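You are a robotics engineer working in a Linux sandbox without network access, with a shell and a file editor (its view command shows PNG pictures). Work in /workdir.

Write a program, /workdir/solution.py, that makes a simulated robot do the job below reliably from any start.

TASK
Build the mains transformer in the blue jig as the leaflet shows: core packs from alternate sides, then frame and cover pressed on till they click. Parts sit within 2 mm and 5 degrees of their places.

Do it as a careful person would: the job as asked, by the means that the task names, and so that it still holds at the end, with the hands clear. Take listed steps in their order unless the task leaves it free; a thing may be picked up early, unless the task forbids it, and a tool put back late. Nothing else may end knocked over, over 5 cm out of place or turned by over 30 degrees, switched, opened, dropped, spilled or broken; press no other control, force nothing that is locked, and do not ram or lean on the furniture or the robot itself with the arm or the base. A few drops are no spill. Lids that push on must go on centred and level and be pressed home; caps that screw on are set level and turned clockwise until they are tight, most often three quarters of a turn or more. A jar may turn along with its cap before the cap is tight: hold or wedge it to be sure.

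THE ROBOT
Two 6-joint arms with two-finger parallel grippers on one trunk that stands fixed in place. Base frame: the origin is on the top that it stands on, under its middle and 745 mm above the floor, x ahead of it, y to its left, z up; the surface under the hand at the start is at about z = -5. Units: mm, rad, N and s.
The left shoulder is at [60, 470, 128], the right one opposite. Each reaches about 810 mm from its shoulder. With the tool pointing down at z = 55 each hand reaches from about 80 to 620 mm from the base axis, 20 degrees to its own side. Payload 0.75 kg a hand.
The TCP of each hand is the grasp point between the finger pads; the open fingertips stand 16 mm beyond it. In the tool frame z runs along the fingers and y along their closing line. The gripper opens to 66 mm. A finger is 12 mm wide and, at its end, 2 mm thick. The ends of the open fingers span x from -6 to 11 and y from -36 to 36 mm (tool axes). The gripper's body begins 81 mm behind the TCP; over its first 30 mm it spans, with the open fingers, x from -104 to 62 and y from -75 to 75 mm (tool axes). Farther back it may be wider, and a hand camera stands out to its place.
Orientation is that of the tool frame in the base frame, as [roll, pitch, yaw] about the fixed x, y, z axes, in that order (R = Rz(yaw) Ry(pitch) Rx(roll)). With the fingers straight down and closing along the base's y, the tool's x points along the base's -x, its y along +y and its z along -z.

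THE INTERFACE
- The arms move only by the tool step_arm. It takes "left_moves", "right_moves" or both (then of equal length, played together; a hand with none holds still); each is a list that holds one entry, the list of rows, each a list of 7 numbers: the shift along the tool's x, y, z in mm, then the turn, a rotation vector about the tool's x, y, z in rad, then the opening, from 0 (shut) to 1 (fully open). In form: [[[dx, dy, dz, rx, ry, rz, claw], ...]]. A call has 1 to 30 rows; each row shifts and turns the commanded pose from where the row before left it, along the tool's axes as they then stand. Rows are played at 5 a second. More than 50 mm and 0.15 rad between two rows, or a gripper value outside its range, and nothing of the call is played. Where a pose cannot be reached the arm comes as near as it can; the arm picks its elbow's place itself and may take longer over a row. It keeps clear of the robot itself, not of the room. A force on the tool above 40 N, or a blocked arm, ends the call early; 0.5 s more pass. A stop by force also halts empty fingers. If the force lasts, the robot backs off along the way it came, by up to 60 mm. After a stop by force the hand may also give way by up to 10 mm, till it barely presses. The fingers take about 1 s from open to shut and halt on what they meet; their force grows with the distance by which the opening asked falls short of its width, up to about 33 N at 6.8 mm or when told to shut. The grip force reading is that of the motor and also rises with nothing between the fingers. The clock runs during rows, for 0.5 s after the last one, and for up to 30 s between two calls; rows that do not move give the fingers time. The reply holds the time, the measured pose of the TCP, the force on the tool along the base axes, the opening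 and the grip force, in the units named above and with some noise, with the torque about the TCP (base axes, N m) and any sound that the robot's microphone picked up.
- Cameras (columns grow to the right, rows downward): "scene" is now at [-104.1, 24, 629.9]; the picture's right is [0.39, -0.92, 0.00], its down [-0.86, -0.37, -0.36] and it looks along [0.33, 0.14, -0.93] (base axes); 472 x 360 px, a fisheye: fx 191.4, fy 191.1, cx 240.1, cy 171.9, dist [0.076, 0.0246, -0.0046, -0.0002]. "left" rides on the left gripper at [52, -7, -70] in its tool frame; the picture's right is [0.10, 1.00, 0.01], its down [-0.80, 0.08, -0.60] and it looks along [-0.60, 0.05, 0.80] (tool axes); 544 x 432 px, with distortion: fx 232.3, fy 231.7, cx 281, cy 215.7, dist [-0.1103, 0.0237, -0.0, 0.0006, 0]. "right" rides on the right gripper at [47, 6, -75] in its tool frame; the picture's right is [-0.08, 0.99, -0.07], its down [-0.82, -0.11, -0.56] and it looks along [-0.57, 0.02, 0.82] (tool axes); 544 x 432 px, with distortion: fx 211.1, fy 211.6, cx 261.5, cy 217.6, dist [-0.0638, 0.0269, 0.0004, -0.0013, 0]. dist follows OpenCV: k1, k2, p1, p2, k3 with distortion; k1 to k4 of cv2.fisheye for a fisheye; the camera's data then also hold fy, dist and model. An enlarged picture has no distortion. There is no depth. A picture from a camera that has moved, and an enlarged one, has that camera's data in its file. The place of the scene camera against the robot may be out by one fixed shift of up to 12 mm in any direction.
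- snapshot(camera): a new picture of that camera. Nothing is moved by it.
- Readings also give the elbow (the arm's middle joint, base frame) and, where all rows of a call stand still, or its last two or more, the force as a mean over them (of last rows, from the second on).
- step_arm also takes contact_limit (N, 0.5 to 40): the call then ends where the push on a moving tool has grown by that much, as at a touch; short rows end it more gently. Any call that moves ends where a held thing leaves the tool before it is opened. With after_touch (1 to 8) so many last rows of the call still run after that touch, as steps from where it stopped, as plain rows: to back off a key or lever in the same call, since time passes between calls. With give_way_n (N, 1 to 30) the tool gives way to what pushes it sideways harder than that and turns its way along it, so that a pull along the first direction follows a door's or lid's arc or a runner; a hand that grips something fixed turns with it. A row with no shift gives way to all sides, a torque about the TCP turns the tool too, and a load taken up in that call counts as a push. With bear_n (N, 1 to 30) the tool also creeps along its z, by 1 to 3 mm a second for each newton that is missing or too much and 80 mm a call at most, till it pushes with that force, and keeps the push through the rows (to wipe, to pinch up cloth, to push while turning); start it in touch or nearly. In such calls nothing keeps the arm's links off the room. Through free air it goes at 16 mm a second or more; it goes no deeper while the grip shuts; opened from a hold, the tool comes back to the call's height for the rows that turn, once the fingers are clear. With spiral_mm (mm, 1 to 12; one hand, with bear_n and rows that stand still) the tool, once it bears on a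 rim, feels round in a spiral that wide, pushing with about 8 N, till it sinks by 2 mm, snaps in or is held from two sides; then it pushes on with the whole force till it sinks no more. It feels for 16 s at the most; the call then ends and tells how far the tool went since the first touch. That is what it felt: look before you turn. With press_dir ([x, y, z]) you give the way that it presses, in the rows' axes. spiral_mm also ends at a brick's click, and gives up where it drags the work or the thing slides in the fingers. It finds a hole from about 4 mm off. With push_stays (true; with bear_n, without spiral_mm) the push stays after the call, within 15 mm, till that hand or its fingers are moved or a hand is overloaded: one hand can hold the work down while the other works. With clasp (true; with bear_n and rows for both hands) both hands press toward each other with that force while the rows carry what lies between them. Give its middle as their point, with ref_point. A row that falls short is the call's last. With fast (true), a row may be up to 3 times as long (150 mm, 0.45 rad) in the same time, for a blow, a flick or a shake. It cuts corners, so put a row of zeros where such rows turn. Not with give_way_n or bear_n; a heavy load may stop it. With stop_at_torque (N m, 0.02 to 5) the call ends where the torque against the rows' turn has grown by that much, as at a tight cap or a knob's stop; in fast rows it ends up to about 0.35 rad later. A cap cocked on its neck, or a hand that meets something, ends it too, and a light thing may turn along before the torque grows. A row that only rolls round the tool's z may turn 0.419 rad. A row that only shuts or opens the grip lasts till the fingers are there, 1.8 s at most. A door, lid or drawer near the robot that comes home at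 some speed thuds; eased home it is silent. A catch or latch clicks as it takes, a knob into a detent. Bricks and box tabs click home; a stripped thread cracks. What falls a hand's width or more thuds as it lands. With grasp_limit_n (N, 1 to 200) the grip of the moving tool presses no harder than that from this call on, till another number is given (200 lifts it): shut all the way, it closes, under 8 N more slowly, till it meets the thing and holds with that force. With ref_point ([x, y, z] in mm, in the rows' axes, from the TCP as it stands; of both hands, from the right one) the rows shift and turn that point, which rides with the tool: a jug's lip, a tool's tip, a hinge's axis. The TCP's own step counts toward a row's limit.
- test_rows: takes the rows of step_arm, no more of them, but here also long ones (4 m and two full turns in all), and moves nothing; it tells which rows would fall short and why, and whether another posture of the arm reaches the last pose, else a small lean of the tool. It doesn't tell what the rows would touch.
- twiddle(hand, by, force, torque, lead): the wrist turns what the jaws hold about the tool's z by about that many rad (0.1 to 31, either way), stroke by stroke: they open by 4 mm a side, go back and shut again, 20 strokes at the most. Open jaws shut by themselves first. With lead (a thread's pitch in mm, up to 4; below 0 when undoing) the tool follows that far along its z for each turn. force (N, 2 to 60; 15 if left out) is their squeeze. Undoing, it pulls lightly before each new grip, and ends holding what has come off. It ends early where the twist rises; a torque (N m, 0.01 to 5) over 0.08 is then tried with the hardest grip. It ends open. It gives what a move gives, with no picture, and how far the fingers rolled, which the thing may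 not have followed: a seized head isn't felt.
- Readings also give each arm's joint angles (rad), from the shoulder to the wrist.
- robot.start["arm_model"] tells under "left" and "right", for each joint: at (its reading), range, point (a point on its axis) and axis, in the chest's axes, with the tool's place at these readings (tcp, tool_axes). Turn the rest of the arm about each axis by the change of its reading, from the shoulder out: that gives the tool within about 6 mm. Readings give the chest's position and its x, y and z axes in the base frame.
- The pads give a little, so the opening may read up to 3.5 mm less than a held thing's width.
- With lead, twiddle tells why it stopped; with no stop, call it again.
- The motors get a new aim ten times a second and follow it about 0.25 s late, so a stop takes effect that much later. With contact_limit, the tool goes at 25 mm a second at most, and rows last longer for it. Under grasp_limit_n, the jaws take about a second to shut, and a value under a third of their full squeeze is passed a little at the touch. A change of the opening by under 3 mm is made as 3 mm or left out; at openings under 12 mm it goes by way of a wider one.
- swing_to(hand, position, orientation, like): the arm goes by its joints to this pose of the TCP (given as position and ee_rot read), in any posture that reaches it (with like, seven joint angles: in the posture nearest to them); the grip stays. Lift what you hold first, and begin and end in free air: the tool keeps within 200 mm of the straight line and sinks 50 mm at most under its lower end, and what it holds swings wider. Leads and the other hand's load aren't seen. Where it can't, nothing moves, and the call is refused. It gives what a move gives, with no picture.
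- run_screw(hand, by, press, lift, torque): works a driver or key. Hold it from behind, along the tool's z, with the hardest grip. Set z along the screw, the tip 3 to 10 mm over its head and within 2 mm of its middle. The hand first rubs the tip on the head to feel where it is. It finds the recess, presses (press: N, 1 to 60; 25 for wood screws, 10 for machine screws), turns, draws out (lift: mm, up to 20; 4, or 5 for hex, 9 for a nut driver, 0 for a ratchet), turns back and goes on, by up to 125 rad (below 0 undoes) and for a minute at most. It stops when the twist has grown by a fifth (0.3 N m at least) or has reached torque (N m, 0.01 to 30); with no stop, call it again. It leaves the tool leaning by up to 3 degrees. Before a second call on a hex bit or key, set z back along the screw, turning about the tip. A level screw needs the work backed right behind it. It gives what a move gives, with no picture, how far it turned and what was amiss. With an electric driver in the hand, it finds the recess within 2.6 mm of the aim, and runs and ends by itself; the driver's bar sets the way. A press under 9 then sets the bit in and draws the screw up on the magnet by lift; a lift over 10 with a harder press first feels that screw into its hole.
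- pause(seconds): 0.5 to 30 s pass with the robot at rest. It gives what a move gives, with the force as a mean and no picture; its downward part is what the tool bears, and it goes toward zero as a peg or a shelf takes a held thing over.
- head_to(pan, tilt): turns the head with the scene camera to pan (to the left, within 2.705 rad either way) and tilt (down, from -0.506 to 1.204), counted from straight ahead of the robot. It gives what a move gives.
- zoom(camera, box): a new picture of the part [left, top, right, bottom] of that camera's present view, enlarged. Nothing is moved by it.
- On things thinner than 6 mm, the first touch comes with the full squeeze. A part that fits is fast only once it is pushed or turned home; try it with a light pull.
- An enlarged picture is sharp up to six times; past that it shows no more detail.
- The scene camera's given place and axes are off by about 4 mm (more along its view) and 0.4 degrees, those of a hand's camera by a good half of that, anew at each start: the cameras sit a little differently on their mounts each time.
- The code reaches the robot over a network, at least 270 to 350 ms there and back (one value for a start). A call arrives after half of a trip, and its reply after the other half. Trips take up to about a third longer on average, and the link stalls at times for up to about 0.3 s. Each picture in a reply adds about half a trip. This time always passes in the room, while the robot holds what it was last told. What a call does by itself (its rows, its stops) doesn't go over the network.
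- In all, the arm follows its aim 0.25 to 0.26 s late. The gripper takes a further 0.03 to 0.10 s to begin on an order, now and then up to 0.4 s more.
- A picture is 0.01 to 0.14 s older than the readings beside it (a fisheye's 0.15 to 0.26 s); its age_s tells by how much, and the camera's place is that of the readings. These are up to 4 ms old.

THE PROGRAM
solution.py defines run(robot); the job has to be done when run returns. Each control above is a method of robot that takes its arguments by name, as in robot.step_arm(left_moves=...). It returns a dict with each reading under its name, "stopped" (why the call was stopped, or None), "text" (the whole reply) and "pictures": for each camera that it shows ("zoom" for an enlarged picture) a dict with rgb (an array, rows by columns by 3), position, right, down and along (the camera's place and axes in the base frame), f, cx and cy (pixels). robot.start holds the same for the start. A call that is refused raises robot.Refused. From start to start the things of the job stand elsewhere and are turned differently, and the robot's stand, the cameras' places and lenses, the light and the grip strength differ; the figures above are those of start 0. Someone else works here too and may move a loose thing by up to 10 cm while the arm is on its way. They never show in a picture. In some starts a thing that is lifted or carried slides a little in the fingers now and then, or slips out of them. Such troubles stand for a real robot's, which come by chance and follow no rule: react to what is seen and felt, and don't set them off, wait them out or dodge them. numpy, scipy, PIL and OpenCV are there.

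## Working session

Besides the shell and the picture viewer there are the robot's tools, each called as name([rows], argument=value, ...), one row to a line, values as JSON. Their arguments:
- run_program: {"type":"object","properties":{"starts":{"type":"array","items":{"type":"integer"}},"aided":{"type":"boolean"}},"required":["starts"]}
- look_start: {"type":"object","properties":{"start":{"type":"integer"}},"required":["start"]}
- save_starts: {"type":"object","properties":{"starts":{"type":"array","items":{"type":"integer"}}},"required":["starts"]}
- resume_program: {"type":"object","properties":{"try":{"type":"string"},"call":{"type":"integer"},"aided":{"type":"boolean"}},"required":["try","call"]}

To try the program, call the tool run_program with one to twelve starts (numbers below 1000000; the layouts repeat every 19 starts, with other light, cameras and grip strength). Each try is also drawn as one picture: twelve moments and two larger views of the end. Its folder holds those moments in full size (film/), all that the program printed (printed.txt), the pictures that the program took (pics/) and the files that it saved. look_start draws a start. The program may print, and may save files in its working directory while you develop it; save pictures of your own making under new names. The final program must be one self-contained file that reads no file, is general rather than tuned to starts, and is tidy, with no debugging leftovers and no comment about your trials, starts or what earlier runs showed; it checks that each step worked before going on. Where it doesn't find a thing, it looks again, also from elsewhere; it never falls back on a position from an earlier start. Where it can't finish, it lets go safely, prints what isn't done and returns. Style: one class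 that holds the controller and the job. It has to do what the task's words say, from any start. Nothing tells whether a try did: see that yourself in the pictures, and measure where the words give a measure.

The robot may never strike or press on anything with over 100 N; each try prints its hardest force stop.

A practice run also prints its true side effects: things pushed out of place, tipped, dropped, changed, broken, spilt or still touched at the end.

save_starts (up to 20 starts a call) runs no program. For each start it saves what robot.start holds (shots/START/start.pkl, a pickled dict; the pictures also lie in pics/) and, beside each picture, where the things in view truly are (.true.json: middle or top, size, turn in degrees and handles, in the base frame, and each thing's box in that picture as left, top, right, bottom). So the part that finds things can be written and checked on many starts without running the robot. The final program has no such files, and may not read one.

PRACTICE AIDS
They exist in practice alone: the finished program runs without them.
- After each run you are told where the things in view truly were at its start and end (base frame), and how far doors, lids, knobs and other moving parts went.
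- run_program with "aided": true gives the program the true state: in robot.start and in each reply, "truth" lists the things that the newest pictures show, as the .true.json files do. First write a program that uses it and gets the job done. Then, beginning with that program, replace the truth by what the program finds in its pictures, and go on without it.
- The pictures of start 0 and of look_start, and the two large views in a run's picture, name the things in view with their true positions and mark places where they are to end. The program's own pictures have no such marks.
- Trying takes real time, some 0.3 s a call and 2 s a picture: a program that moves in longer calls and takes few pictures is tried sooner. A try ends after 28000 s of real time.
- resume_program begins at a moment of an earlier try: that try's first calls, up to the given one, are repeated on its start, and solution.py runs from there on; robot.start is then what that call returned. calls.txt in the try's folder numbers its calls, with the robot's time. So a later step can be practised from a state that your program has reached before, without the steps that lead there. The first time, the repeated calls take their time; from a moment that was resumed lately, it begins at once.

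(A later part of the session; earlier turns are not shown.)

View /workdir/pics/m.png

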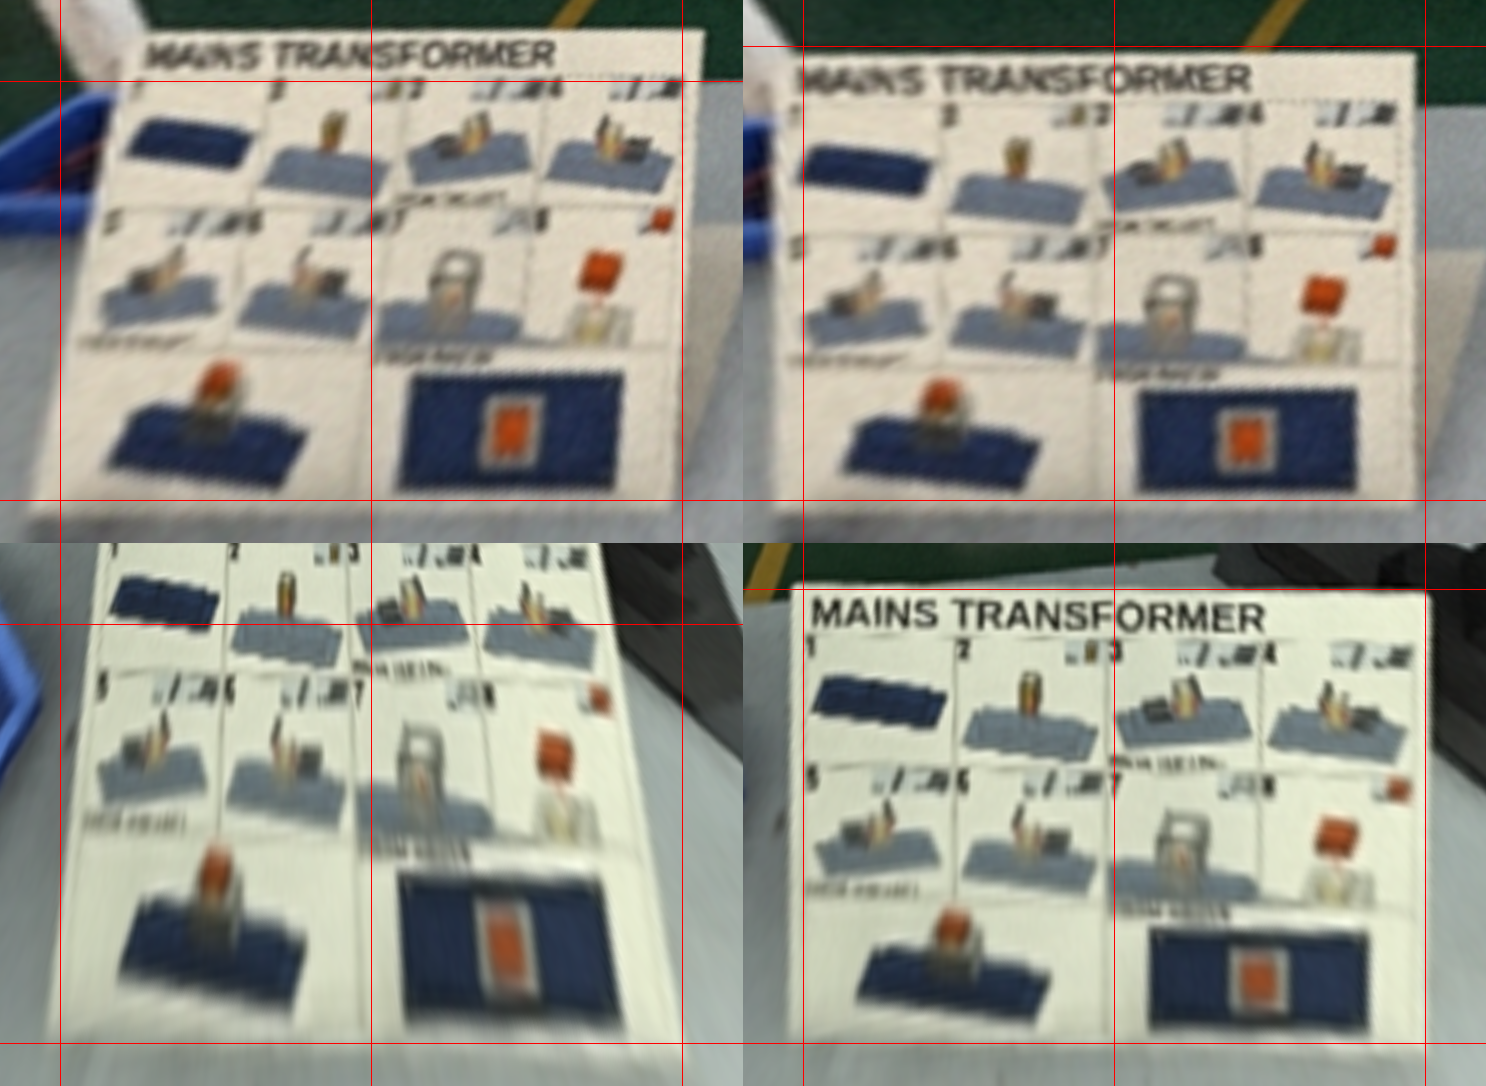

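```bash
cd /workdir && ls -la . src dev runs && cat src/a_geom.py src/b_shapes.py
```

```text
.:
total 40
drwxr-xr-x  8 agent agent 4096 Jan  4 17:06 .
drwxr-xr-x 22 root  root  4096 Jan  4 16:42 ..
drwxr-xr-x  3 agent agent 4096 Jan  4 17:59 dev
-rw-r--r--  1 agent agent  562 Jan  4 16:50 mont.py
drwxr-xr-x  2 agent agent 4096 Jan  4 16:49 pics
drwxr-xr-x 45 agent agent 4096 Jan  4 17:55 runs
drwxr-xr-x 41 agent agent 4096 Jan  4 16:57 shots
-rw-r--r--  1 agent agent 1392 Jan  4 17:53 solution.py
drwxr-xr-x  2 agent agent 4096 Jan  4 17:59 src
drwxr-xr-x  3 agent agent 4096 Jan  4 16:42 start0

dev:
total 163576
drwxr-xr-x 3 agent agent      4096 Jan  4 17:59 .
drwxr-xr-x 8 agent agent      4096 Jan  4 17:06 ..
-rw-r--r-- 1 agent agent       278 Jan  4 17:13 M0.pkl
-rw-r--r-- 1 agent agent       278 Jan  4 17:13 M19.pkl
drwxr-xr-x 2 agent agent      4096 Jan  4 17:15 __pycache__
-rw-r--r-- 1 agent agent      4727 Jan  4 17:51 ba.py
-rw-r--r-- 1 agent agent      3256 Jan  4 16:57 base.py
-rw-r--r-- 1 agent agent 167400904 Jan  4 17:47 cal.pkl
-rw-r--r-- 1 agent agent      1651 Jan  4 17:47 cal1.py
-rw-r--r-- 1 agent agent       574 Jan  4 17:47 cal2.py
-rw-r--r-- 1 agent agent       918 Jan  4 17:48 cal3.py
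-rw-r--r-- 1 agent agent      2294 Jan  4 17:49 cal4.py
-rw-r--r-- 1 agent agent      1238 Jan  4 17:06 dims.py
-rw-r--r-- 1 agent agent       773 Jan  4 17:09 fing.py
-rw-r--r-- 1 agent agent      1381 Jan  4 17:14 ident.py
-rw-r--r-- 1 agent agent      1210 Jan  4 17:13 jig.py
-rw-r--r-- 1 agent agent      6126 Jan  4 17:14 lib.py
-rw-r--r-- 1 agent agent      2850 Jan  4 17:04 rob.py
-rw-r--r-- 1 agent agent      5966 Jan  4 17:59 shapes_param.py
-rw-r--r-- 1 agent agent       282 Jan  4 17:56 sv.py
-rw-r--r-- 1 agent agent      1125 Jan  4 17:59 sv1.py
-rw-r--r-- 1 agent agent       796 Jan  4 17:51 t.py

runs:
total 180
drwxr-xr-x 45 agent agent 4096 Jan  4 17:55 .
drwxr-xr-x  8 agent agent 4096 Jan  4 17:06 ..
drwxr-xr-x  3 agent agent 4096 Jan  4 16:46 001_start0
drwxr-xr-x  4 agent agent 4096 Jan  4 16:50 003_start6
drwxr-xr-x  4 agent agent 4096 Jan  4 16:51 004_start6
drwxr-xr-x  4 agent agent 4096 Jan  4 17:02 006_start0
drwxr-xr-x  4 agent agent 4096 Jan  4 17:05 007_start0
drwxr-xr-x  4 agent agent 4096 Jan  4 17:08 008_start0
drwxr-xr-x  4 agent agent 4096 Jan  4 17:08 008_start1
drwxr-xr-x  4 agent agent 4096 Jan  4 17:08 008_start16
drwxr-xr-x  4 agent agent 4096 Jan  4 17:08 008_start2
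drwxr-xr-x  4 agent agent 4096 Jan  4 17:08 008_start3
drwxr-xr-x  4 agent agent 4096 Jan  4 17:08 008_start4
drwxr-xr-x  4 agent agent 4096 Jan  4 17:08 008_start7
drwxr-xr-x  4 agent agent 4096 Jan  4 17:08 008_start9
drwxr-xr-x  4 agent agent 4096 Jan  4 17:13 009_start0
drwxr-xr-x  4 agent agent 4096 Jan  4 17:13 009_start19
drwxr-xr-x  4 agent agent 4096 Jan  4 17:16 010_start0
drwxr-xr-x  4 agent agent 4096 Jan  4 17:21 011_start0
drwxr-xr-x  4 agent agent 4096 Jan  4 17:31 012_start0
drwxr-xr-x  4 agent agent 4096 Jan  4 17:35 013_start0
drwxr-xr-x  4 agent agent 4096 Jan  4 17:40 014_start0
drwxr-xr-x  4 agent agent 4096 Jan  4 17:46 015_start0
drwxr-xr-x  4 agent agent 4096 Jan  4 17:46 015_start19
drwxr-xr-x  4 agent agent 4096 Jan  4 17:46 015_start38
drwxr-xr-x  4 agent agent 4096 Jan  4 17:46 015_start57
drwxr-xr-x  4 agent agent 4096 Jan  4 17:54 016_start1
drwxr-xr-x  4 agent agent 4096 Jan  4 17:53 016_start10
drwxr-xr-x  4 agent agent 4096 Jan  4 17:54 016_start2
drwxr-xr-x  4 agent agent 4096 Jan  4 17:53 016_start3
drwxr-xr-x  4 agent agent 4096 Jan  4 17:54 016_start4
drwxr-xr-x  4 agent agent 4096 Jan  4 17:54 016_start5
drwxr-xr-x  4 agent agent 4096 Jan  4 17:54 016_start6
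drwxr-xr-x  4 agent agent 4096 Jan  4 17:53 016_start7
drwxr-xr-x  4 agent agent 4096 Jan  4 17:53 016_start8
drwxr-xr-x  4 agent agent 4096 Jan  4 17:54 016_start9
drwxr-xr-x  4 agent agent 4096 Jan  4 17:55 017_start11
drwxr-xr-x  4 agent agent 4096 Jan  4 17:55 017_start12
drwxr-xr-x  4 agent agent 4096 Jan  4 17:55 017_start13
drwxr-xr-x  4 agent agent 4096 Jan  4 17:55 017_start14
drwxr-xr-x  4 agent agent 4096 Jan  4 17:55 017_start15
drwxr-xr-x  4 agent agent 4096 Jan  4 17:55 017_start16
drwxr-xr-x  4 agent agent 4096 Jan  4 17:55 017_start17
drwxr-xr-x  4 agent agent 4096 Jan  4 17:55 017_start18
drwxr-xr-x  4 agent agent 4096 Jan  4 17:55 017_start19

src:
total 48
drwxr-xr-x 2 agent agent  4096 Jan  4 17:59 .
drwxr-xr-x 8 agent agent  4096 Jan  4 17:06 ..
-rw-r--r-- 1 agent agent  1908 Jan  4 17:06 a_geom.py
-rw-r--r-- 1 agent agent  7214 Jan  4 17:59 b_shapes.py
-rw-r--r-- 1 agent agent 13787 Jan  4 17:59 c_vision.py
-rw-r--r-- 1 agent agent  1928 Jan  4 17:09 d_arm.py
-rw-r--r-- 1 agent agent  7070 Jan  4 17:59 e_search.py
"""Builds an EI mains transformer in its jig with two soft-jointed arms.

The scene camera finds the things.  The hand cameras then measure, by fitting
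solid models to edges, where a part lies, how it sits in the fingers and where
the jig is; every fine move closes the loop on these measurements.
Lengths are in mm, angles in rad, and poses are 4 x 4 matrices.
"""
import itertools

import cv2
import numpy as np
from scipy.spatial import ConvexHull
from scipy.spatial.transform import Rotation

HANDS = ("left", "right")
DEG = np.pi / 180


# ---------------------------------------------------------------- geometry

def frame(rot=None, at=None):
    pose = np.eye(4)
    if rot is not None:
        pose[:3, :3] = rot
    if at is not None:
        pose[:3, 3] = at
    return pose


def shift(x=0.0, y=0.0, z=0.0):
    return frame(at=(x, y, z))


def turn(x=0.0, y=0.0, z=0.0):
    """The pose that turns by a rotation vector."""
    return frame(cv2.Rodrigues(np.array([x, y, z], float))[0])


def inv(pose):
    return frame(pose[:3, :3].T, -pose[:3, :3].T @ pose[:3, 3])


def rotvec(pose):
    return Rotation.from_matrix(pose[:3, :3]).as_rotvec()


def apply(pose, points):
    return np.asarray(points, float) @ pose[:3, :3].T + pose[:3, 3]


def gap(a, b):
    """Shift and rotation vector that lead from pose a to b, in the outer axes."""
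    return np.r_[b[:3, 3] - a[:3, 3], rotvec(b[:3, :3] @ a[:3, :3].T)]


def nudged(pose, step):
    """The pose after a shift and a turn about its own origin, in the outer axes."""
    return frame(turn(*step[3:6])[:3, :3] @ pose[:3, :3], pose[:3, 3] + step[:3])


def yaw_of(pose):
    return np.arctan2(pose[1, 0] - pose[0, 1], pose[0, 0] + pose[1, 1])


def tilt_of(pose):
    return np.arccos(np.clip(pose[2, 2], -1, 1))


def flat(x, y, z, yaw):
    return shift(x, y, z) @ turn(z=yaw)


def norm(vector):
    return float(np.linalg.norm(vector))


# ------------------------------------------------------------------ shapes

class Shape:
    """Convex solids that block the view, and sample points along visible edges.

    A line is given by its two ends; a rounded edge by the ends of its axis and
    the vector from there to its crest.  Patches are points that have its hue.
    """

    def __init__(self, name, solids, lines, spacing=1.5, halo=0.4, patches=None, hue="grey"):
        self.name, self.halo, self.patches, self.hue = name, halo, patches, hue
        self.solids = [np.unique(ConvexHull(s).equations.round(6), axis=0) for s in solids]
        every = np.concatenate(solids)
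        self.low, self.high = every.min(0), every.max(0)
        self.corners = block(*zip(self.low, self.high))
        samples = []
        for line in lines:
            a, b, bulge = np.array([*line, (0, 0, 0)][:3], float)
            count = max(1, int(round(norm(b - a) / spacing)) - 1)
            samples += [(a + (b - a) * (k + 1) / (count + 1), (b - a) / norm(b - a), bulge)
                        for k in range(count)]
        self.points, self.tangents, self.bulges = np.swapaxes(samples, 0, 1)


def block(xs, ys, zs):
    return np.array(list(itertools.product(xs, ys, zs)), float)


def both(half):
    return (-half, half)


def loop(corners):
    return list(zip(corners, corners[1:] + corners[:1]))


def ring(x, y, z):
    """The outline of a level rectangle with these half sides."""
    return loop([(-x, -y, z), (x, -y, z), (x, y, z), (-x, y, z)])


def posts(x, y, low, high):
    return [((a, b, low), (a, b, high)) for a in both(x) for b in both(y)]


def cage(x, y, low, high):
    return ring(x, y, low) + ring(x, y, high) + posts(x, y, low, high)


def pillow(x, y, low, high, radius):
    """The solid and the edges of a box with rounded edges."""
    middle = np.array([0, 0, (low + high) / 2])
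    lines = [(a, b, radius * np.sign((np.add(a, b) / 2 - middle).round(6)) / np.sqrt(2))
             for a, b in cage(x - radius, y - radius, low + radius, high - radius)]
    cut = 0.3 * radius
    return block(both(x - cut), both(y - cut), (low + cut, high - cut)), lines


def jig_shape():
    """Origin: the middle of the pocket, level with the deck; x runs along the deck."""
    x, y, pocket_x, pocket_y = 75, 22.9, 13.75, 18.05
    plate, lines = pillow(94.9, 44.85, -DECK, 8 - DECK, 2)
    solids = [plate, block(both(x), both(y), (-DECK, -POCKET))]
    solids += [block((s * pocket_x, s * x), both(y), (-POCKET - 1, 0)) for s in both(1)]
    solids += [block(both(x), (s * pocket_y, s * y), (-POCKET - 1, 0)) for s in both(1)]
    lines += cage(x, y, 8 - DECK, 0) + cage(pocket_x, pocket_y, -POCKET, 0)
    for bolt in block(both(85), both(35), [10 - DECK]):
        lines += loop([bolt + apply(turn(z=k * 60 * DEG), (0, 4.2, 0)) for k in range(6)])
    return Shape("jig", solids, lines, 2.0)


def coil_shape():
    """Origin: the middle of its foot; the tunnel runs along x."""
    x, y, top, flange, winding = 13.1, 17.35, 49.85, 1.5, 16.7
    wide, floor, roof = 9.6, 7.35, 41.8
    terminals, lines = pillow(11.7, 13.15, 49.15, 53.35, 0.8)
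    solids = [terminals]
    for xs, half, zs in (((-x, flange - x), y, (0, top)), ((x - flange, x), y, (0, top)),
                         (both(x), winding - 0.2, (3, top - 3))):
        solids += [block(xs, (s * wide, s * half), zs) for s in both(1)]
        solids += [block(xs, both(half), z) for z in ((zs[0], floor), (roof, zs[1]))]
    for end in both(x):
        lines += loop([(end, -y, 0), (end, y, 0), (end, y, top), (end, -y, top)])
        lines += loop([(end, -wide, floor), (end, wide, floor),
                       (end, wide, roof), (end, -wide, roof)])
    lines += posts(x - flange, y, 0, top) + posts(8.15, winding, 7, 42)
    tape = np.r_[block((-5, 0, 5), both(winding), (15, 25, 35, 42)),
                 block((-5, 0, 5), both(15), [48])]
    return Shape("coil", solids, lines, patches=tape, hue="yellow")


def e_shape():
    """Origin: the middle of its underside; the legs point along x."""
    solids = [block((-18, -9), both(27), (0, LAYER))]
    solids += [block(both(18), ys, (0, LAYER)) for ys in ((-27, -18), (-9, 9), (18, 27))]
    plan = [(-18, -27), (18, -27), (18, -18), (-9, -18), (-9, -9), (18, -9)]
    plan += [(a, -b) for a, b in plan[::-1]]
    lines = [line for z in (0, LAYER) for line in loop([(a, b, z) for a, b in plan])]
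    lines += [((a, b, 0), (a, b, LAYER)) for a, b in plan]
    face = np.r_[block((-13.5, -4, 5, 14), (-22.5, -4, 4, 22.5), (0, LAYER)),
                 block([-13.5], both(13.5), (0, LAYER))]
    return Shape("E pack", solids, lines, patches=face)


def i_shape():
    """Origin: the middle of its underside; it runs along y."""
    return Shape("I pack", [block(both(4.5), both(27), (0, LAYER))], cage(4.5, 27, 0, LAYER),
                 patches=block(both(1.5), np.linspace(-23, 23, 9), [LAYER]))


def frame_shape():
    """Origin: the middle of its foot; the two legs stand on either side along x."""
    x, y, top, wall, window_x, window_y, toe, knee = 25, 27, 35.3, 1.5, 14, 18.3, 26.3, 4
    solids, lines = [], ring(x, y, top) + ring(window_x, window_y, top)
    for s in both(1):
        leg = (s * (x - wall), s * x)
        solids += [block(leg, both(y), (knee, top)),
                   np.r_[block(leg, both(y), [knee]), block([s * toe], both(y), [0])],
                   block((s * window_x, s * x), both(y), (top - wall, top)),
                   block(both(x), (s * window_y, s * y), (top - wall, top))]
        lines += [((s * toe, -y, 0), (s * toe, y, 0)),
                  ((wall - x, s * y, top - wall), (x - wall, s * y, top - wall))]
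    lines += posts(x, y, knee, top) + posts(x - wall, y, knee, top - wall)
    face = np.r_[block(both(19.5), (-22, -8, 8, 22), [top]), block(both(6), both(22.5), [top])]
    return Shape("frame", solids, lines, patches=face)


def cover_shape():
    """Origin: the middle of its rim."""
    solid, lines = pillow(14.65, 16.65, 0, 15.1, 1.25)
    return Shape("cover", [solid], lines, 1.0, hue="orange",
                 patches=block((-11, 0, 11), (-13, 0, 13), (0, 15.1)))


def fingers_shape(opening):
    """Both fingers in the tool frame."""
    def section(side, up):
        inner, outer = opening / 2 - 0.06 + 0.096 * up, opening / 2 + 1.4 + 0.405 * up
        front, back, z = 8.6 + 0.213 * up, -1.48 - 0.351 * up, TIP[2] - up
        return [(back, side * inner, z), (front, side * inner, z),
                (front, side * outer, z), (back, side * outer, z)]
    solids, lines = [], []
    for side in both(1):
        end, root = section(side, 0), section(side, 30)
        solids.append(np.array(end + section(side, 70)))
        lines += [end[0:2], end[1:3], (end[0], root[0]), (end[2], root[2])]
    return Shape("fingers", solids, lines, 1.0, halo=0.8)


DECK, POCKET, LAYER = 29.7, 8.3, 8.0
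TIP = np.array([3.55, 0, 15.7])
JIG, COIL, E_PACK, I_PACK = jig_shape(), coil_shape(), e_shape(), i_shape()
FRAME, COVER = frame_shape(), cover_shape()
BOARD = turn(x=60 * DEG)
LEAFLET = Shape("leaflet", [np.r_[apply(BOARD, block(both(218), (0, 317), [0])),
                                  block(both(218), [200], [0])]], ring(218, 1, 0))
```

```bash
cd /workdir && cat src/c_vision.py src/d_arm.py src/e_search.py
```

```text
# ------------------------------------------------------------------ vision

class Body:
    """A shape of some scale at a pose."""

    def __init__(self, shape, pose, scale=1.0):
        self.shape, self.pose, self.scale = shape, pose, scale

    def at(self, pose):
        return Body(self.shape, pose, self.scale)

    def moved(self, by):
        return self.at(by @ self.pose)

    def corners(self):
        return apply(self.pose, self.shape.corners * self.scale)

    def edges(self, eye):
        """Points and tangents of its edges as seen from the eye, and which of them exist."""
        points = apply(self.pose, self.shape.points * self.scale)
        tangents = self.shape.tangents @ self.pose[:3, :3].T
        bulges = self.shape.bulges @ self.pose[:3, :3].T * self.scale
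        aside = np.cross(points - eye, tangents)
        aside /= np.linalg.norm(aside, axis=1)[:, None] + 1e-9
        radius, lean = np.linalg.norm(bulges, axis=1), (aside * bulges).sum(1)
        return (points + aside * (np.sign(lean) * radius)[:, None], tangents,
                np.abs(lean) >= 0.707 * radius)

    def hides(self, eye, points, grow=-0.05):
        """Which points the body, grown by a margin, hides from the eye."""
        back = inv(self.pose)
        eye = apply(back, eye) / self.scale
        rays = apply(back, points) / self.scale - eye
        hidden = np.zeros(len(rays), bool)
        for planes in self.shape.solids:
            rate = planes[:, :3] @ rays.T
            rate[np.abs(rate) < 1e-9] = 1e-9
            when = (grow - planes[:, 3] - planes[:, :3] @ eye)[:, None] / rate
            enter = np.where(rate < 0, when, 0).max(0)
            leave = np.where(rate > 0, when, 1).min(0)
            hidden |= enter < leave
        return hidden


def project(picture, points):
    """Pixels of points given in the camera's own frame, with its distortion."""
    x, y, z = np.moveaxis(np.asarray(points, float), -1, 0)
    k = picture.get("dist")
    if picture.get("model") == "fisheye":
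        radius = np.hypot(x, y) + 1e-9
        angle = np.arctan2(radius, z)
        gain = angle * np.polyval([*k[::-1], 1], angle ** 2) / radius
    else:
        gain = 1 / np.maximum(z, 1.0)
        if k is not None:
            square = np.minimum((x * x + y * y) * gain ** 2, 4)
            gain = gain * (1 + k[0] * square + k[1] * square ** 2)
    return np.stack([picture["f"] * gain * x + picture["cx"],
                     picture.get("fy", picture["f"]) * gain * y + picture["cy"]], -1)


def camera_pose(picture):
    u, _, v = np.linalg.svd(np.array([picture[k] for k in ("right", "down", "along")]).T)
    return frame(u @ v, picture["position"])


class View:
    """A picture without distortion, and the pose of its camera."""

    BINS = 12

    def __init__(self, picture, pose):
        self.picture, self.pose = picture, pose
        self.f = picture["f"]
        self.height, self.width = picture["rgb"].shape[:2]
        tone = np.log(picture["rgb"].astype(np.float32) + 25)
        grey = tone.mean(2, keepdims=True)
        self.tone = cv2.GaussianBlur(grey + 1.6 * (tone - grey), (0, 0), 0.8)
        self._maps = {}

    def pixels(self, points):
        local = apply(inv(self.pose), points)
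        return project(self.picture, local), local[..., 2]

    def inside(self, uv, border=3):
        return ((uv[..., 0] > border) & (uv[..., 0] < self.width - 1 - border)
                & (uv[..., 1] > border) & (uv[..., 1] < self.height - 1 - border))

    def colours(self, points):
        uv, _ = self.pixels(points)
        uv = np.round(uv[self.inside(uv, 0)]).astype(int)
        return self.picture["rgb"][uv[:, 1], uv[:, 0]].astype(float)

    def outline(self, bodies, others=(), clip=True, apart=0.0):
        """Points and tangents of the bodies' edges that this camera can see.

        Creases that run within apart (pixels) of a contour are left out.
        """
        points, tangents, keep = map(np.concatenate,
                                     zip(*[b.edges(self.pose[:3, 3]) for b in bodies]))
        uv, depth = self.pixels(points)
        keep &= (depth > 15) & (self.inside(uv) | (not clip))
        sight = points - self.pose[:3, 3]
        keep &= np.abs((sight * tangents).sum(1)) < 0.97 * np.linalg.norm(sight, axis=1)
        for body, grow in [(b, -0.05) for b in bodies] + [(b, b.shape.halo) for b in others]:
            keep[keep] = ~body.hides(self.pose[:3, 3], points[keep], grow)
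        points, tangents, sight = points[keep], tangents[keep], sight[keep]
        if not (apart and len(points)):
            return points, tangents
        behind = points + 0.8 * sight / np.linalg.norm(sight, axis=1)[:, None]
        crease = np.any([b.hides(self.pose[:3, 3], behind, -0.02) for b in bodies], 0)
        uv, normals, density = self.across(points, tangents)
        to = uv[~crease] - uv[crease][:, None]
        normal = normals[crease][:, None]
        beside = ((np.abs((normals[~crease] * normal).sum(2)) > 0.95)
                  & (np.abs((to * normal).sum(2)) < apart)
                  & (np.abs((to[..., ::-1] * normal) @ [1, -1]) < 1.5 * density[crease, None] + 1))
        crease[crease] = beside.any(1)
        return points[~crease], tangents[~crease]

    def across(self, points, tangents):
        """Pixels, unit normals in the picture, and pixels to a mm along each edge."""
        uv, _ = self.pixels(points)
        along = self.pixels(points + 0.1 * tangents)[0] - uv
        length = np.linalg.norm(along, axis=1) + 1e-9
        return uv, along[:, ::-1] * [-1, 1] / length[:, None], 10 * length

    def crossings(self, uv, normals, density, reach):
        """Offsets (pixels) and strengths (0 to 1) of the edges along each normal."""
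        steps = np.arange(-reach - 2, reach + 3, dtype=np.float32)
        along = normals[:, ::-1] * [1, -1] * np.clip(0.45 * density, 0.8, 3.5)[:, None]
        profile = 0
        for tap in range(-2, 3):
            grid = ((uv + tap * along)[:, None] + steps[:, None] * normals[:, None])
            profile = profile + cv2.remap(self.tone, grid.astype(np.float32), None,
                                          cv2.INTER_LINEAR, borderMode=cv2.BORDER_REPLICATE)
        slope = np.linalg.norm(profile[:, 2:] - profile[:, :-2], axis=2) / 10
        base = cv2.morphologyEx(slope, cv2.MORPH_OPEN, np.ones((1, 9), np.uint8))[:, 1:-1]
        before, here, after = slope[:, :-2], slope[:, 1:-1], slope[:, 2:]
        peak = (here > before) & (here >= after)
        rise = (here - 0.7 * base) ** 2
        offsets = steps[2:-2] + peak * 0.5 * (after - before) / (
            np.abs(2 * here - before - after) + 1e-9)
        return offsets, peak * rise / (rise + 0.012 ** 2)

    def edge_maps(self, shrink):
        """For each direction, how strongly an edge of it passes each coarse pixel."""
        if shrink not in self._maps:
            size = (self.width // shrink, self.height // shrink)
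            maps = oriented_edges(self.tone, self.BINS, 1.0 if shrink > 2 else 0.6)
            grow = np.ones((shrink | 1, shrink | 1), np.uint8)
            self._maps[shrink] = np.array([cv2.GaussianBlur(cv2.resize(
                cv2.dilate(m, grow)[:size[1] * shrink, :size[0] * shrink], size,
                interpolation=cv2.INTER_AREA), (0, 0), 0.7) for m in maps])
        return self._maps[shrink]


def oriented_edges(tone, bins, blur, soft=0.008):
    """Thin edge maps of a picture, one for each direction of the edge's normal."""
    tone = cv2.GaussianBlur(tone, (0, 0), blur)
    gx = cv2.Sobel(tone, cv2.CV_32F, 1, 0) / 8
    gy = cv2.Sobel(tone, cv2.CV_32F, 0, 1) / 8
    xx, yy, xy = (gx * gx).sum(2), (gy * gy).sum(2), (gx * gy).sum(2)
    slope = np.sqrt(xx + yy)
    angle = 0.5 * np.arctan2(2 * xy, xx - yy)
    rows, cols = np.indices(slope.shape, np.float32)
    near, far = [[cv2.remap(slope, cols + d * np.cos(angle), rows + d * np.sin(angle),
                            cv2.INTER_LINEAR, borderMode=cv2.BORDER_REPLICATE)
                  for d in (-step, step)] for step in (1.6, 4.0)]
    rise = np.maximum(slope - np.minimum(*far), 0) ** 2
    strength = (slope >= np.maximum(*near)) * rise / (rise + soft ** 2)
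    return [strength * np.exp(9 * (np.cos(2 * (angle - np.float32(k * np.pi / bins))) - 1))
            for k in range(bins)]


def direction_bins(normals, bins):
    return np.round(np.arctan2(normals[:, 1], normals[:, 0]) * bins / np.pi).astype(int) % bins


def sweep(view, guesses, others, reach, keep=3, cell=1.0, apart=3.0, least=0.0):
    """Slides each guess across the picture by up to reach (mm); gives the best bodies."""
    middle = guesses[0].corners().mean(0)
    density = view.f / max(view.pixels(middle)[1], 30)
    shrink = int(np.clip(round(density * cell), 1, 8))
    span = int(np.ceil(reach * density / shrink))
    maps = np.pad(view.edge_maps(shrink), ((0, 0), (2 * span, 2 * span), (2 * span, 2 * span)))
    found = []
    for body in guesses:
        points, tangents = view.outline([body], others, clip=False)
        if len(points) < 8:
            continue
        pick = slice(None, None, max(1, len(points) // 120))
        uv, normals, _ = view.across(points[pick], tangents[pick])
        cells = np.floor((uv + 0.5) / shrink).astype(int) + span
        total = np.zeros((2 * span + 1, 2 * span + 1), np.float32)
        for (col, row), k in zip(cells, direction_bins(normals, view.BINS)):
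            if 0 <= col < maps.shape[2] - 2 * span and 0 <= row < maps.shape[1] - 2 * span:
                total += maps[k, row:row + 2 * span + 1, col:col + 2 * span + 1]
        depth = view.pixels(points)[1].mean()
        for _ in range(2):
            row, col = np.unravel_index(total.argmax(), total.shape)
            step = view.pose[:3, :2] @ [col - span, row - span] * shrink * depth / view.f
            found.append((total[row, col] / len(uv), body.moved(frame(at=step))))
            total[max(row - 2, 0):row + 3, max(col - 2, 0):col + 3] = 0
    found.sort(key=lambda item: -item[0])
    best = []
    for score, body in found:
        if len(best) == keep or score < least:
            break
        if all(np.abs(body.corners() - b.corners()).max() > apart for b in best):
            best.append(body)
    return best


class Fit:
    """Fits rigidly joined bodies to the edges in some views.

    The pose is that of the first body.  spread gives how far (x, y, z, three
    turns, scale) it may stray from the prior, along the views' outer axes.
    """

    def __init__(self, views, bodies, spread, others=(), prior=None, reach=2.0):
        self.views, self.others = views, others
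        self.pose, self.scale = bodies[0].pose, bodies[0].scale
        self._members = [(b.shape, inv(self.pose) @ b.pose) for b in bodies]
        self._prior = self.pose if prior is None else prior
        self._prior_scale = self.scale
        self._stiffness = 1 / np.asarray(spread, float) ** 2
        self.support, self.count = 0.0, 0
        self.information = np.diag(self._stiffness)
        for wide, narrow in ((reach, reach / 2), (reach / 2, reach / 5), (reach / 5, 0)):
            self._settle(wide, narrow)

    @property
    def bodies(self):
        return [Body(shape, self.pose @ place, self.scale) for shape, place in self._members]

    @property
    def body(self):
        return self.bodies[0]

    def _measure(self, view, wide):
        """The edges near the outline, and how each outline point moves with the pose."""
        apart = 2.5 + 1.5 * wide * view.f / max(view.pixels(self.pose[:3, 3])[1], 40)
        points, tangents = view.outline(self.bodies, self.others, apart=apart)
        self._points = points
        if len(points) < 4:
            return None
        uv, normals, along = view.across(points, tangents)
        local = apply(inv(view.pose), points)
        density = view.f / local[:, 2]
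        slant = -(normals * local[:, :2]).sum(1) / local[:, 2]
        pull = (np.c_[normals, slant] * density[:, None]) @ view.pose[:3, :3].T
        arm = points - self.pose[:3, 3]
        rates = np.c_[pull, np.cross(arm, pull), (arm * pull).sum(1)]
        reach = int(np.clip(2.2 * wide * np.median(density), 6, 60))
        offsets, strengths = view.crossings(uv, normals, along, reach)
        return rates, offsets, strengths, density, np.clip(along / density, 0.2, 1)

    def _settle(self, wide, narrow):
        data = [d for d in (self._measure(view, wide) for view in self.views) if d]
        if not data:
            self.support, self.count = 0.0, 0
            return
        strayed = np.r_[gap(self._prior, self.pose), np.log(self.scale / self._prior_scale)]
        step = np.zeros(7)
        for blur in np.linspace(wide, narrow, 8):
            normal = np.diag(self._stiffness)
            drive = -self._stiffness * (strayed + step)
            hits = total = 0.0
            for rates, offsets, strengths, density, share in data:
                sigma = np.hypot(0.7, (0.6 * blur + 0.12) * density)
                miss = offsets - (rates @ step)[:, None]
                likely = strengths * np.exp(-0.5 * (miss / sigma[:, None]) ** 2)
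                mass = likely.sum(1)
                weight = share * mass / (mass + 0.25) / sigma ** 2
                normal += (rates.T * weight) @ rates
                drive += rates.T @ (weight * (likely * miss).sum(1) / (mass + 1e-9))
                hits += (share * likely.max(1)).sum()
                total += share.sum()
            step += np.linalg.solve(normal, drive)
        self.pose = nudged(self.pose, step)
        self.scale *= np.exp(step[6])
        self.information, self.support, self.count = normal, hits / total, total


def spread(place, height, tilt, yaw, scale=1e-5):
    return [place, place, height, tilt, tilt, yaw, scale]


# --------------------------------------------------------------- kinematics

class Arm:
    """One arm's kinematics."""

    UPPER, FORE, HAND = np.array([59.55, 0, 300.0]), 300.0, 199.8

    def __init__(self, model, chest):
        self.shoulder = np.add(model["point"][1], chest)
        self.range = np.delete(np.array(model["range"]), 2, 0)

    def links(self, q):
        """Poses of the six links, each at its joint, and of the tool."""
        steps = (frame(at=self.shoulder) @ turn(z=q[0]), turn(y=q[1]),
                 frame(at=self.UPPER) @ turn(y=q[2]), turn(z=q[3]),
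                 shift(z=self.FORE) @ turn(y=q[4]), turn(z=q[5]), shift(z=self.HAND))
        return list(itertools.accumulate(steps, np.matmul))

    def forward(self, q):
        return self.links(q)[-1]

    def jacobian(self, q):
        *links, tool = self.links(q)
        axes = np.array([link[:3, k] for link, k in zip(links, (2, 1, 1, 2, 1, 2))])
        levers = tool[:3, 3] - np.array([link[:3, 3] for link in links])
        return np.c_[np.cross(axes, levers), axes].T

    def inverse(self, tool):
        """Joint angles with the elbow up, or None where the arm is too short."""
        x, y, z = tool[:3, 3] - self.HAND * tool[:3, 2] - self.shoulder
        upper, far = norm(self.UPPER), norm((x, y, z))
        cosine = (far ** 2 - upper ** 2 - self.FORE ** 2) / (2 * upper * self.FORE)
        if abs(cosine) > 0.999:
            return None
        bend, kink = np.arccos(cosine), np.arctan2(self.UPPER[0], self.UPPER[2])
        lift = np.arctan2(self.FORE * np.sin(bend), upper + self.FORE * cosine)
        q = [np.arctan2(y, x), np.arctan2(np.hypot(x, y), z) - lift - kink, bend + kink]
        w = (turn(z=q[0]) @ turn(y=q[1] + q[2]))[:3, :3].T @ tool[:3, :3]
        return np.array(q + [np.arctan2(w[1, 2], w[0, 2]), np.arccos(np.clip(w[2, 2], -1, 1)),
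                             np.arctan2(w[2, 1], -w[2, 0])])


# ------------------------------------------------------------------ search

def plan_view(picture, xs, ys, height):
    """The picture's colours on a level grid."""
    grid = np.stack([*np.meshgrid(xs, ys, indexing="ij"), np.full((len(xs), len(ys)), height)], -1)
    uv = project(picture, apply(inv(camera_pose(picture)), grid))
    return cv2.remap(picture["rgb"], uv.astype(np.float32), None, cv2.INTER_LINEAR)


def blue_slabs(picture, height):
    """Poses of blue patches that are about as large as the jig, the likeliest first."""
    xs = ys = np.arange(-700, 700, 3.0)
    tone = np.log(plan_view(picture, xs, ys, height) + 15.0)
    blue = (tone[..., 2] - tone[..., 0] > 0.4) & (tone[..., 2] - tone[..., 1] > 0.15)
    blue = cv2.morphologyEx(blue.astype(np.uint8), cv2.MORPH_CLOSE, np.ones((3, 3), np.uint8))
    blue = cv2.morphologyEx(blue, cv2.MORPH_OPEN, np.ones((5, 5), np.uint8))
    slabs = []
    for contour in cv2.findContours(blue, cv2.RETR_EXTERNAL, cv2.CHAIN_APPROX_SIMPLE)[0]:
        corners = cv2.boxPoints(cv2.minAreaRect(contour))[:, ::-1] * 3.0 - 700
        short, long = sorted(np.diff(corners[:3], axis=0), key=norm)
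        if norm(short) > 50:
            misfit = (abs(np.log(norm(long) / 190)) + abs(np.log(norm(short) / 90))
                      + 1 - 9 * cv2.contourArea(contour) / (norm(long) * norm(short)))
            slabs.append((misfit, flat(*corners.mean(0), height, np.arctan2(long[1], long[0]))))
    return [pose for misfit, pose in sorted(slabs, key=lambda s: s[0]) if misfit < 1.2]


def find_leaflet(picture, table, towards):
    """How well the leaflet's print matches at its best pose that faces a point, and that pose."""
    spots = block(np.linspace(-208, 208, 27), np.linspace(6, 308, 21), [0])
    ink = np.zeros(len(spots))
    for x0, x1, y0, y1, dark in ((20, 175, 10, 80, 1), (78, 118, 22, 68, 0.4),
                                 (-178, -50, 15, 52, 1), (-210, -120, 217, 248, 1),
                                 (-212, 105, 286, 308, 0.4), (-105, 205, 200, 223, 0.4),
                                 (-208, 100, 103, 128, 0.4), (-135, -100, 52, 85, 0.6)):
        ink[(spots[:, 0] > x0) & (spots[:, 0] < x1) & (spots[:, 1] > y0) & (spots[:, 1] < y1)] = dark
    spots, back = apply(shift(z=table) @ BOARD, spots), inv(camera_pose(picture))
    grey = -np.sqrt(picture["rgb"][..., :2].mean(2, dtype=np.float32))

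    def match(places, yaw, blurred, pick):
        local = apply(back @ turn(z=yaw), spots[pick]) + (places @ back[:3, :2].T)[:, None]
        seen = cv2.remap(blurred, project(picture, local).astype(np.float32), None,
                         cv2.INTER_LINEAR)
        seen, want = seen - seen.mean(1, keepdims=True), ink[pick] - ink[pick].mean()
        scores = seen @ want / (norm(want) * np.sqrt((seen ** 2 + 0.5).sum(1)))
        return scores.max(), *places[scores.argmax()], yaw

    places = block(np.arange(-500, 700, 20), np.arange(-700, 700, 20), [0])[:, :2]
    facing = np.asarray(towards[:2]) - places
    coarse, fine = (cv2.GaussianBlur(grey, (0, 0), blur) for blur in (2.5, 1.2))
    found = []
    for yaw in np.arange(0, 360, 6) * DEG:
        faces = facing @ (-np.sin(yaw), np.cos(yaw)) > 0.3 * np.linalg.norm(facing, axis=1)
        found.append(match(places[faces], yaw, coarse, slice(None, None, 4)))
    found = sorted(found)[-6:]
    for step in (6, 2):
        near = block(*[np.arange(-3, 4) * step] * 2, [0])[:, :2]
        found = [max(match(near + (x, y), yaw + k * step * DEG / 3, fine, slice(None))
                     for k in range(-2, 3)) for _, x, y, yaw in found]
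    score, x, y, yaw = max(found)
    return score, flat(x, y, table, yaw)


def grounded(view, body, height):
    """The body, slid along the line of sight until its lowest point is at this height."""
    corners = body.corners()
    sight = corners.mean(0) - view.pose[:3, 3]
    return body.moved(frame(at=sight * (height - corners[:, 2].min()) / sight[2]))


def hue_share(view, body, others, white):
    """The share of the body's visible patches that have its colour."""
    points = apply(body.pose, body.shape.patches * body.scale)
    for other in (body, *others):
        points = points[~other.hides(view.pose[:3, 3], points, -0.3)]
    tone = np.log(view.colours(points) + 12) - white
    if len(tone) < 2:
        return 0.5
    warm, red = tone[:, 0] - tone[:, 2], tone[:, 0] - tone[:, 1]
    if body.shape.hue == "yellow":
        return np.mean((warm > 0.3) & (red < 0.4 * warm))
    if body.shape.hue == "orange":
        return np.mean((warm > 0.5) & (red > 0.3 * warm))
    light = tone.mean(1)
    return np.mean((np.abs(warm) < 0.3) & (np.abs(red) < 0.2) & (light > -1.7)
                   & (np.abs(light - np.median(light)) < 0.2))


def likeness(view, fit, others, white):
    """How much a fitted body looks like its shape: edges of every direction, and its colour."""
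    points, tangents = view.outline([fit.body], others, apart=2.5)
    if len(points) < 25:
        return 0.0
    offsets, strengths = view.crossings(*view.across(points, tangents), 6)
    width = np.hypot(0.9, 0.3 * view.f / view.pixels(fit.pose[:3, 3])[1])
    hits = (strengths * np.exp(-0.5 * (offsets / width) ** 2)).max(1)
    along = np.abs(tangents @ fit.pose[:3, :3]) > 0.9
    level = [hits[along[:, k]].mean() for k in range(3)
             if abs(fit.pose[2, k]) < 0.7 and along[:, k].any()]
    return (hits.mean() + min(level, default=0)) / 2 * (
        0.3 + 0.7 * hue_share(view, fit.body, others, white))


def search(view, body, height, reach, others, white, keep=2, spin=np.pi):
    """Looks for a body that lies at this height, within reach of where it is given.

    It may be turned about the vertical by up to spin.  Gives (likeness, body) pairs.
    """
    middle = body.corners().mean(0)
    density = view.f / max(view.pixels(middle)[1], 30)
    if body.shape is not E_PACK and abs(body.pose[2, 2]) > 0.9:
        spin = min(spin, np.pi / 2)

    def spun(guess, angles):
        about = frame(at=guess.corners().mean(0))
        return [guess.moved(about @ turn(z=a) @ inv(about)) for a in angles]

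    found = []
    for rough in sweep(view, spun(body, np.arange(-spin, spin, 7.5 * DEG)), others, reach,
                       keep, 1.7, apart=12, least=0.3):
        rough = grounded(view, rough, height)
        for guess in sweep(view, spun(rough, np.arange(-2, 3) * 2.5 * DEG), others, 5, 1, 0.8):
            fit = Fit([view], [grounded(view, guess, height)], spread(10, 3, 0.01, 0.1), others,
                      reach=max(1.5, 2 / density))
            found.append((likeness(view, fit, others, white), fit.body))
    return found


def overlap(a, b, margin=0.0):
    """Whether the outlines of two bodies on the table come within a margin of each other."""
    boxes = []
    for body in (a, b):
        middle, size, angle = cv2.minAreaRect(body.corners()[:, :2].astype(np.float32))
        boxes.append((middle, tuple(np.maximum(np.add(size, margin), 1)), angle))
    return cv2.rotatedRectangleIntersection(*boxes)[0] != cv2.INTERSECT_NONE
```

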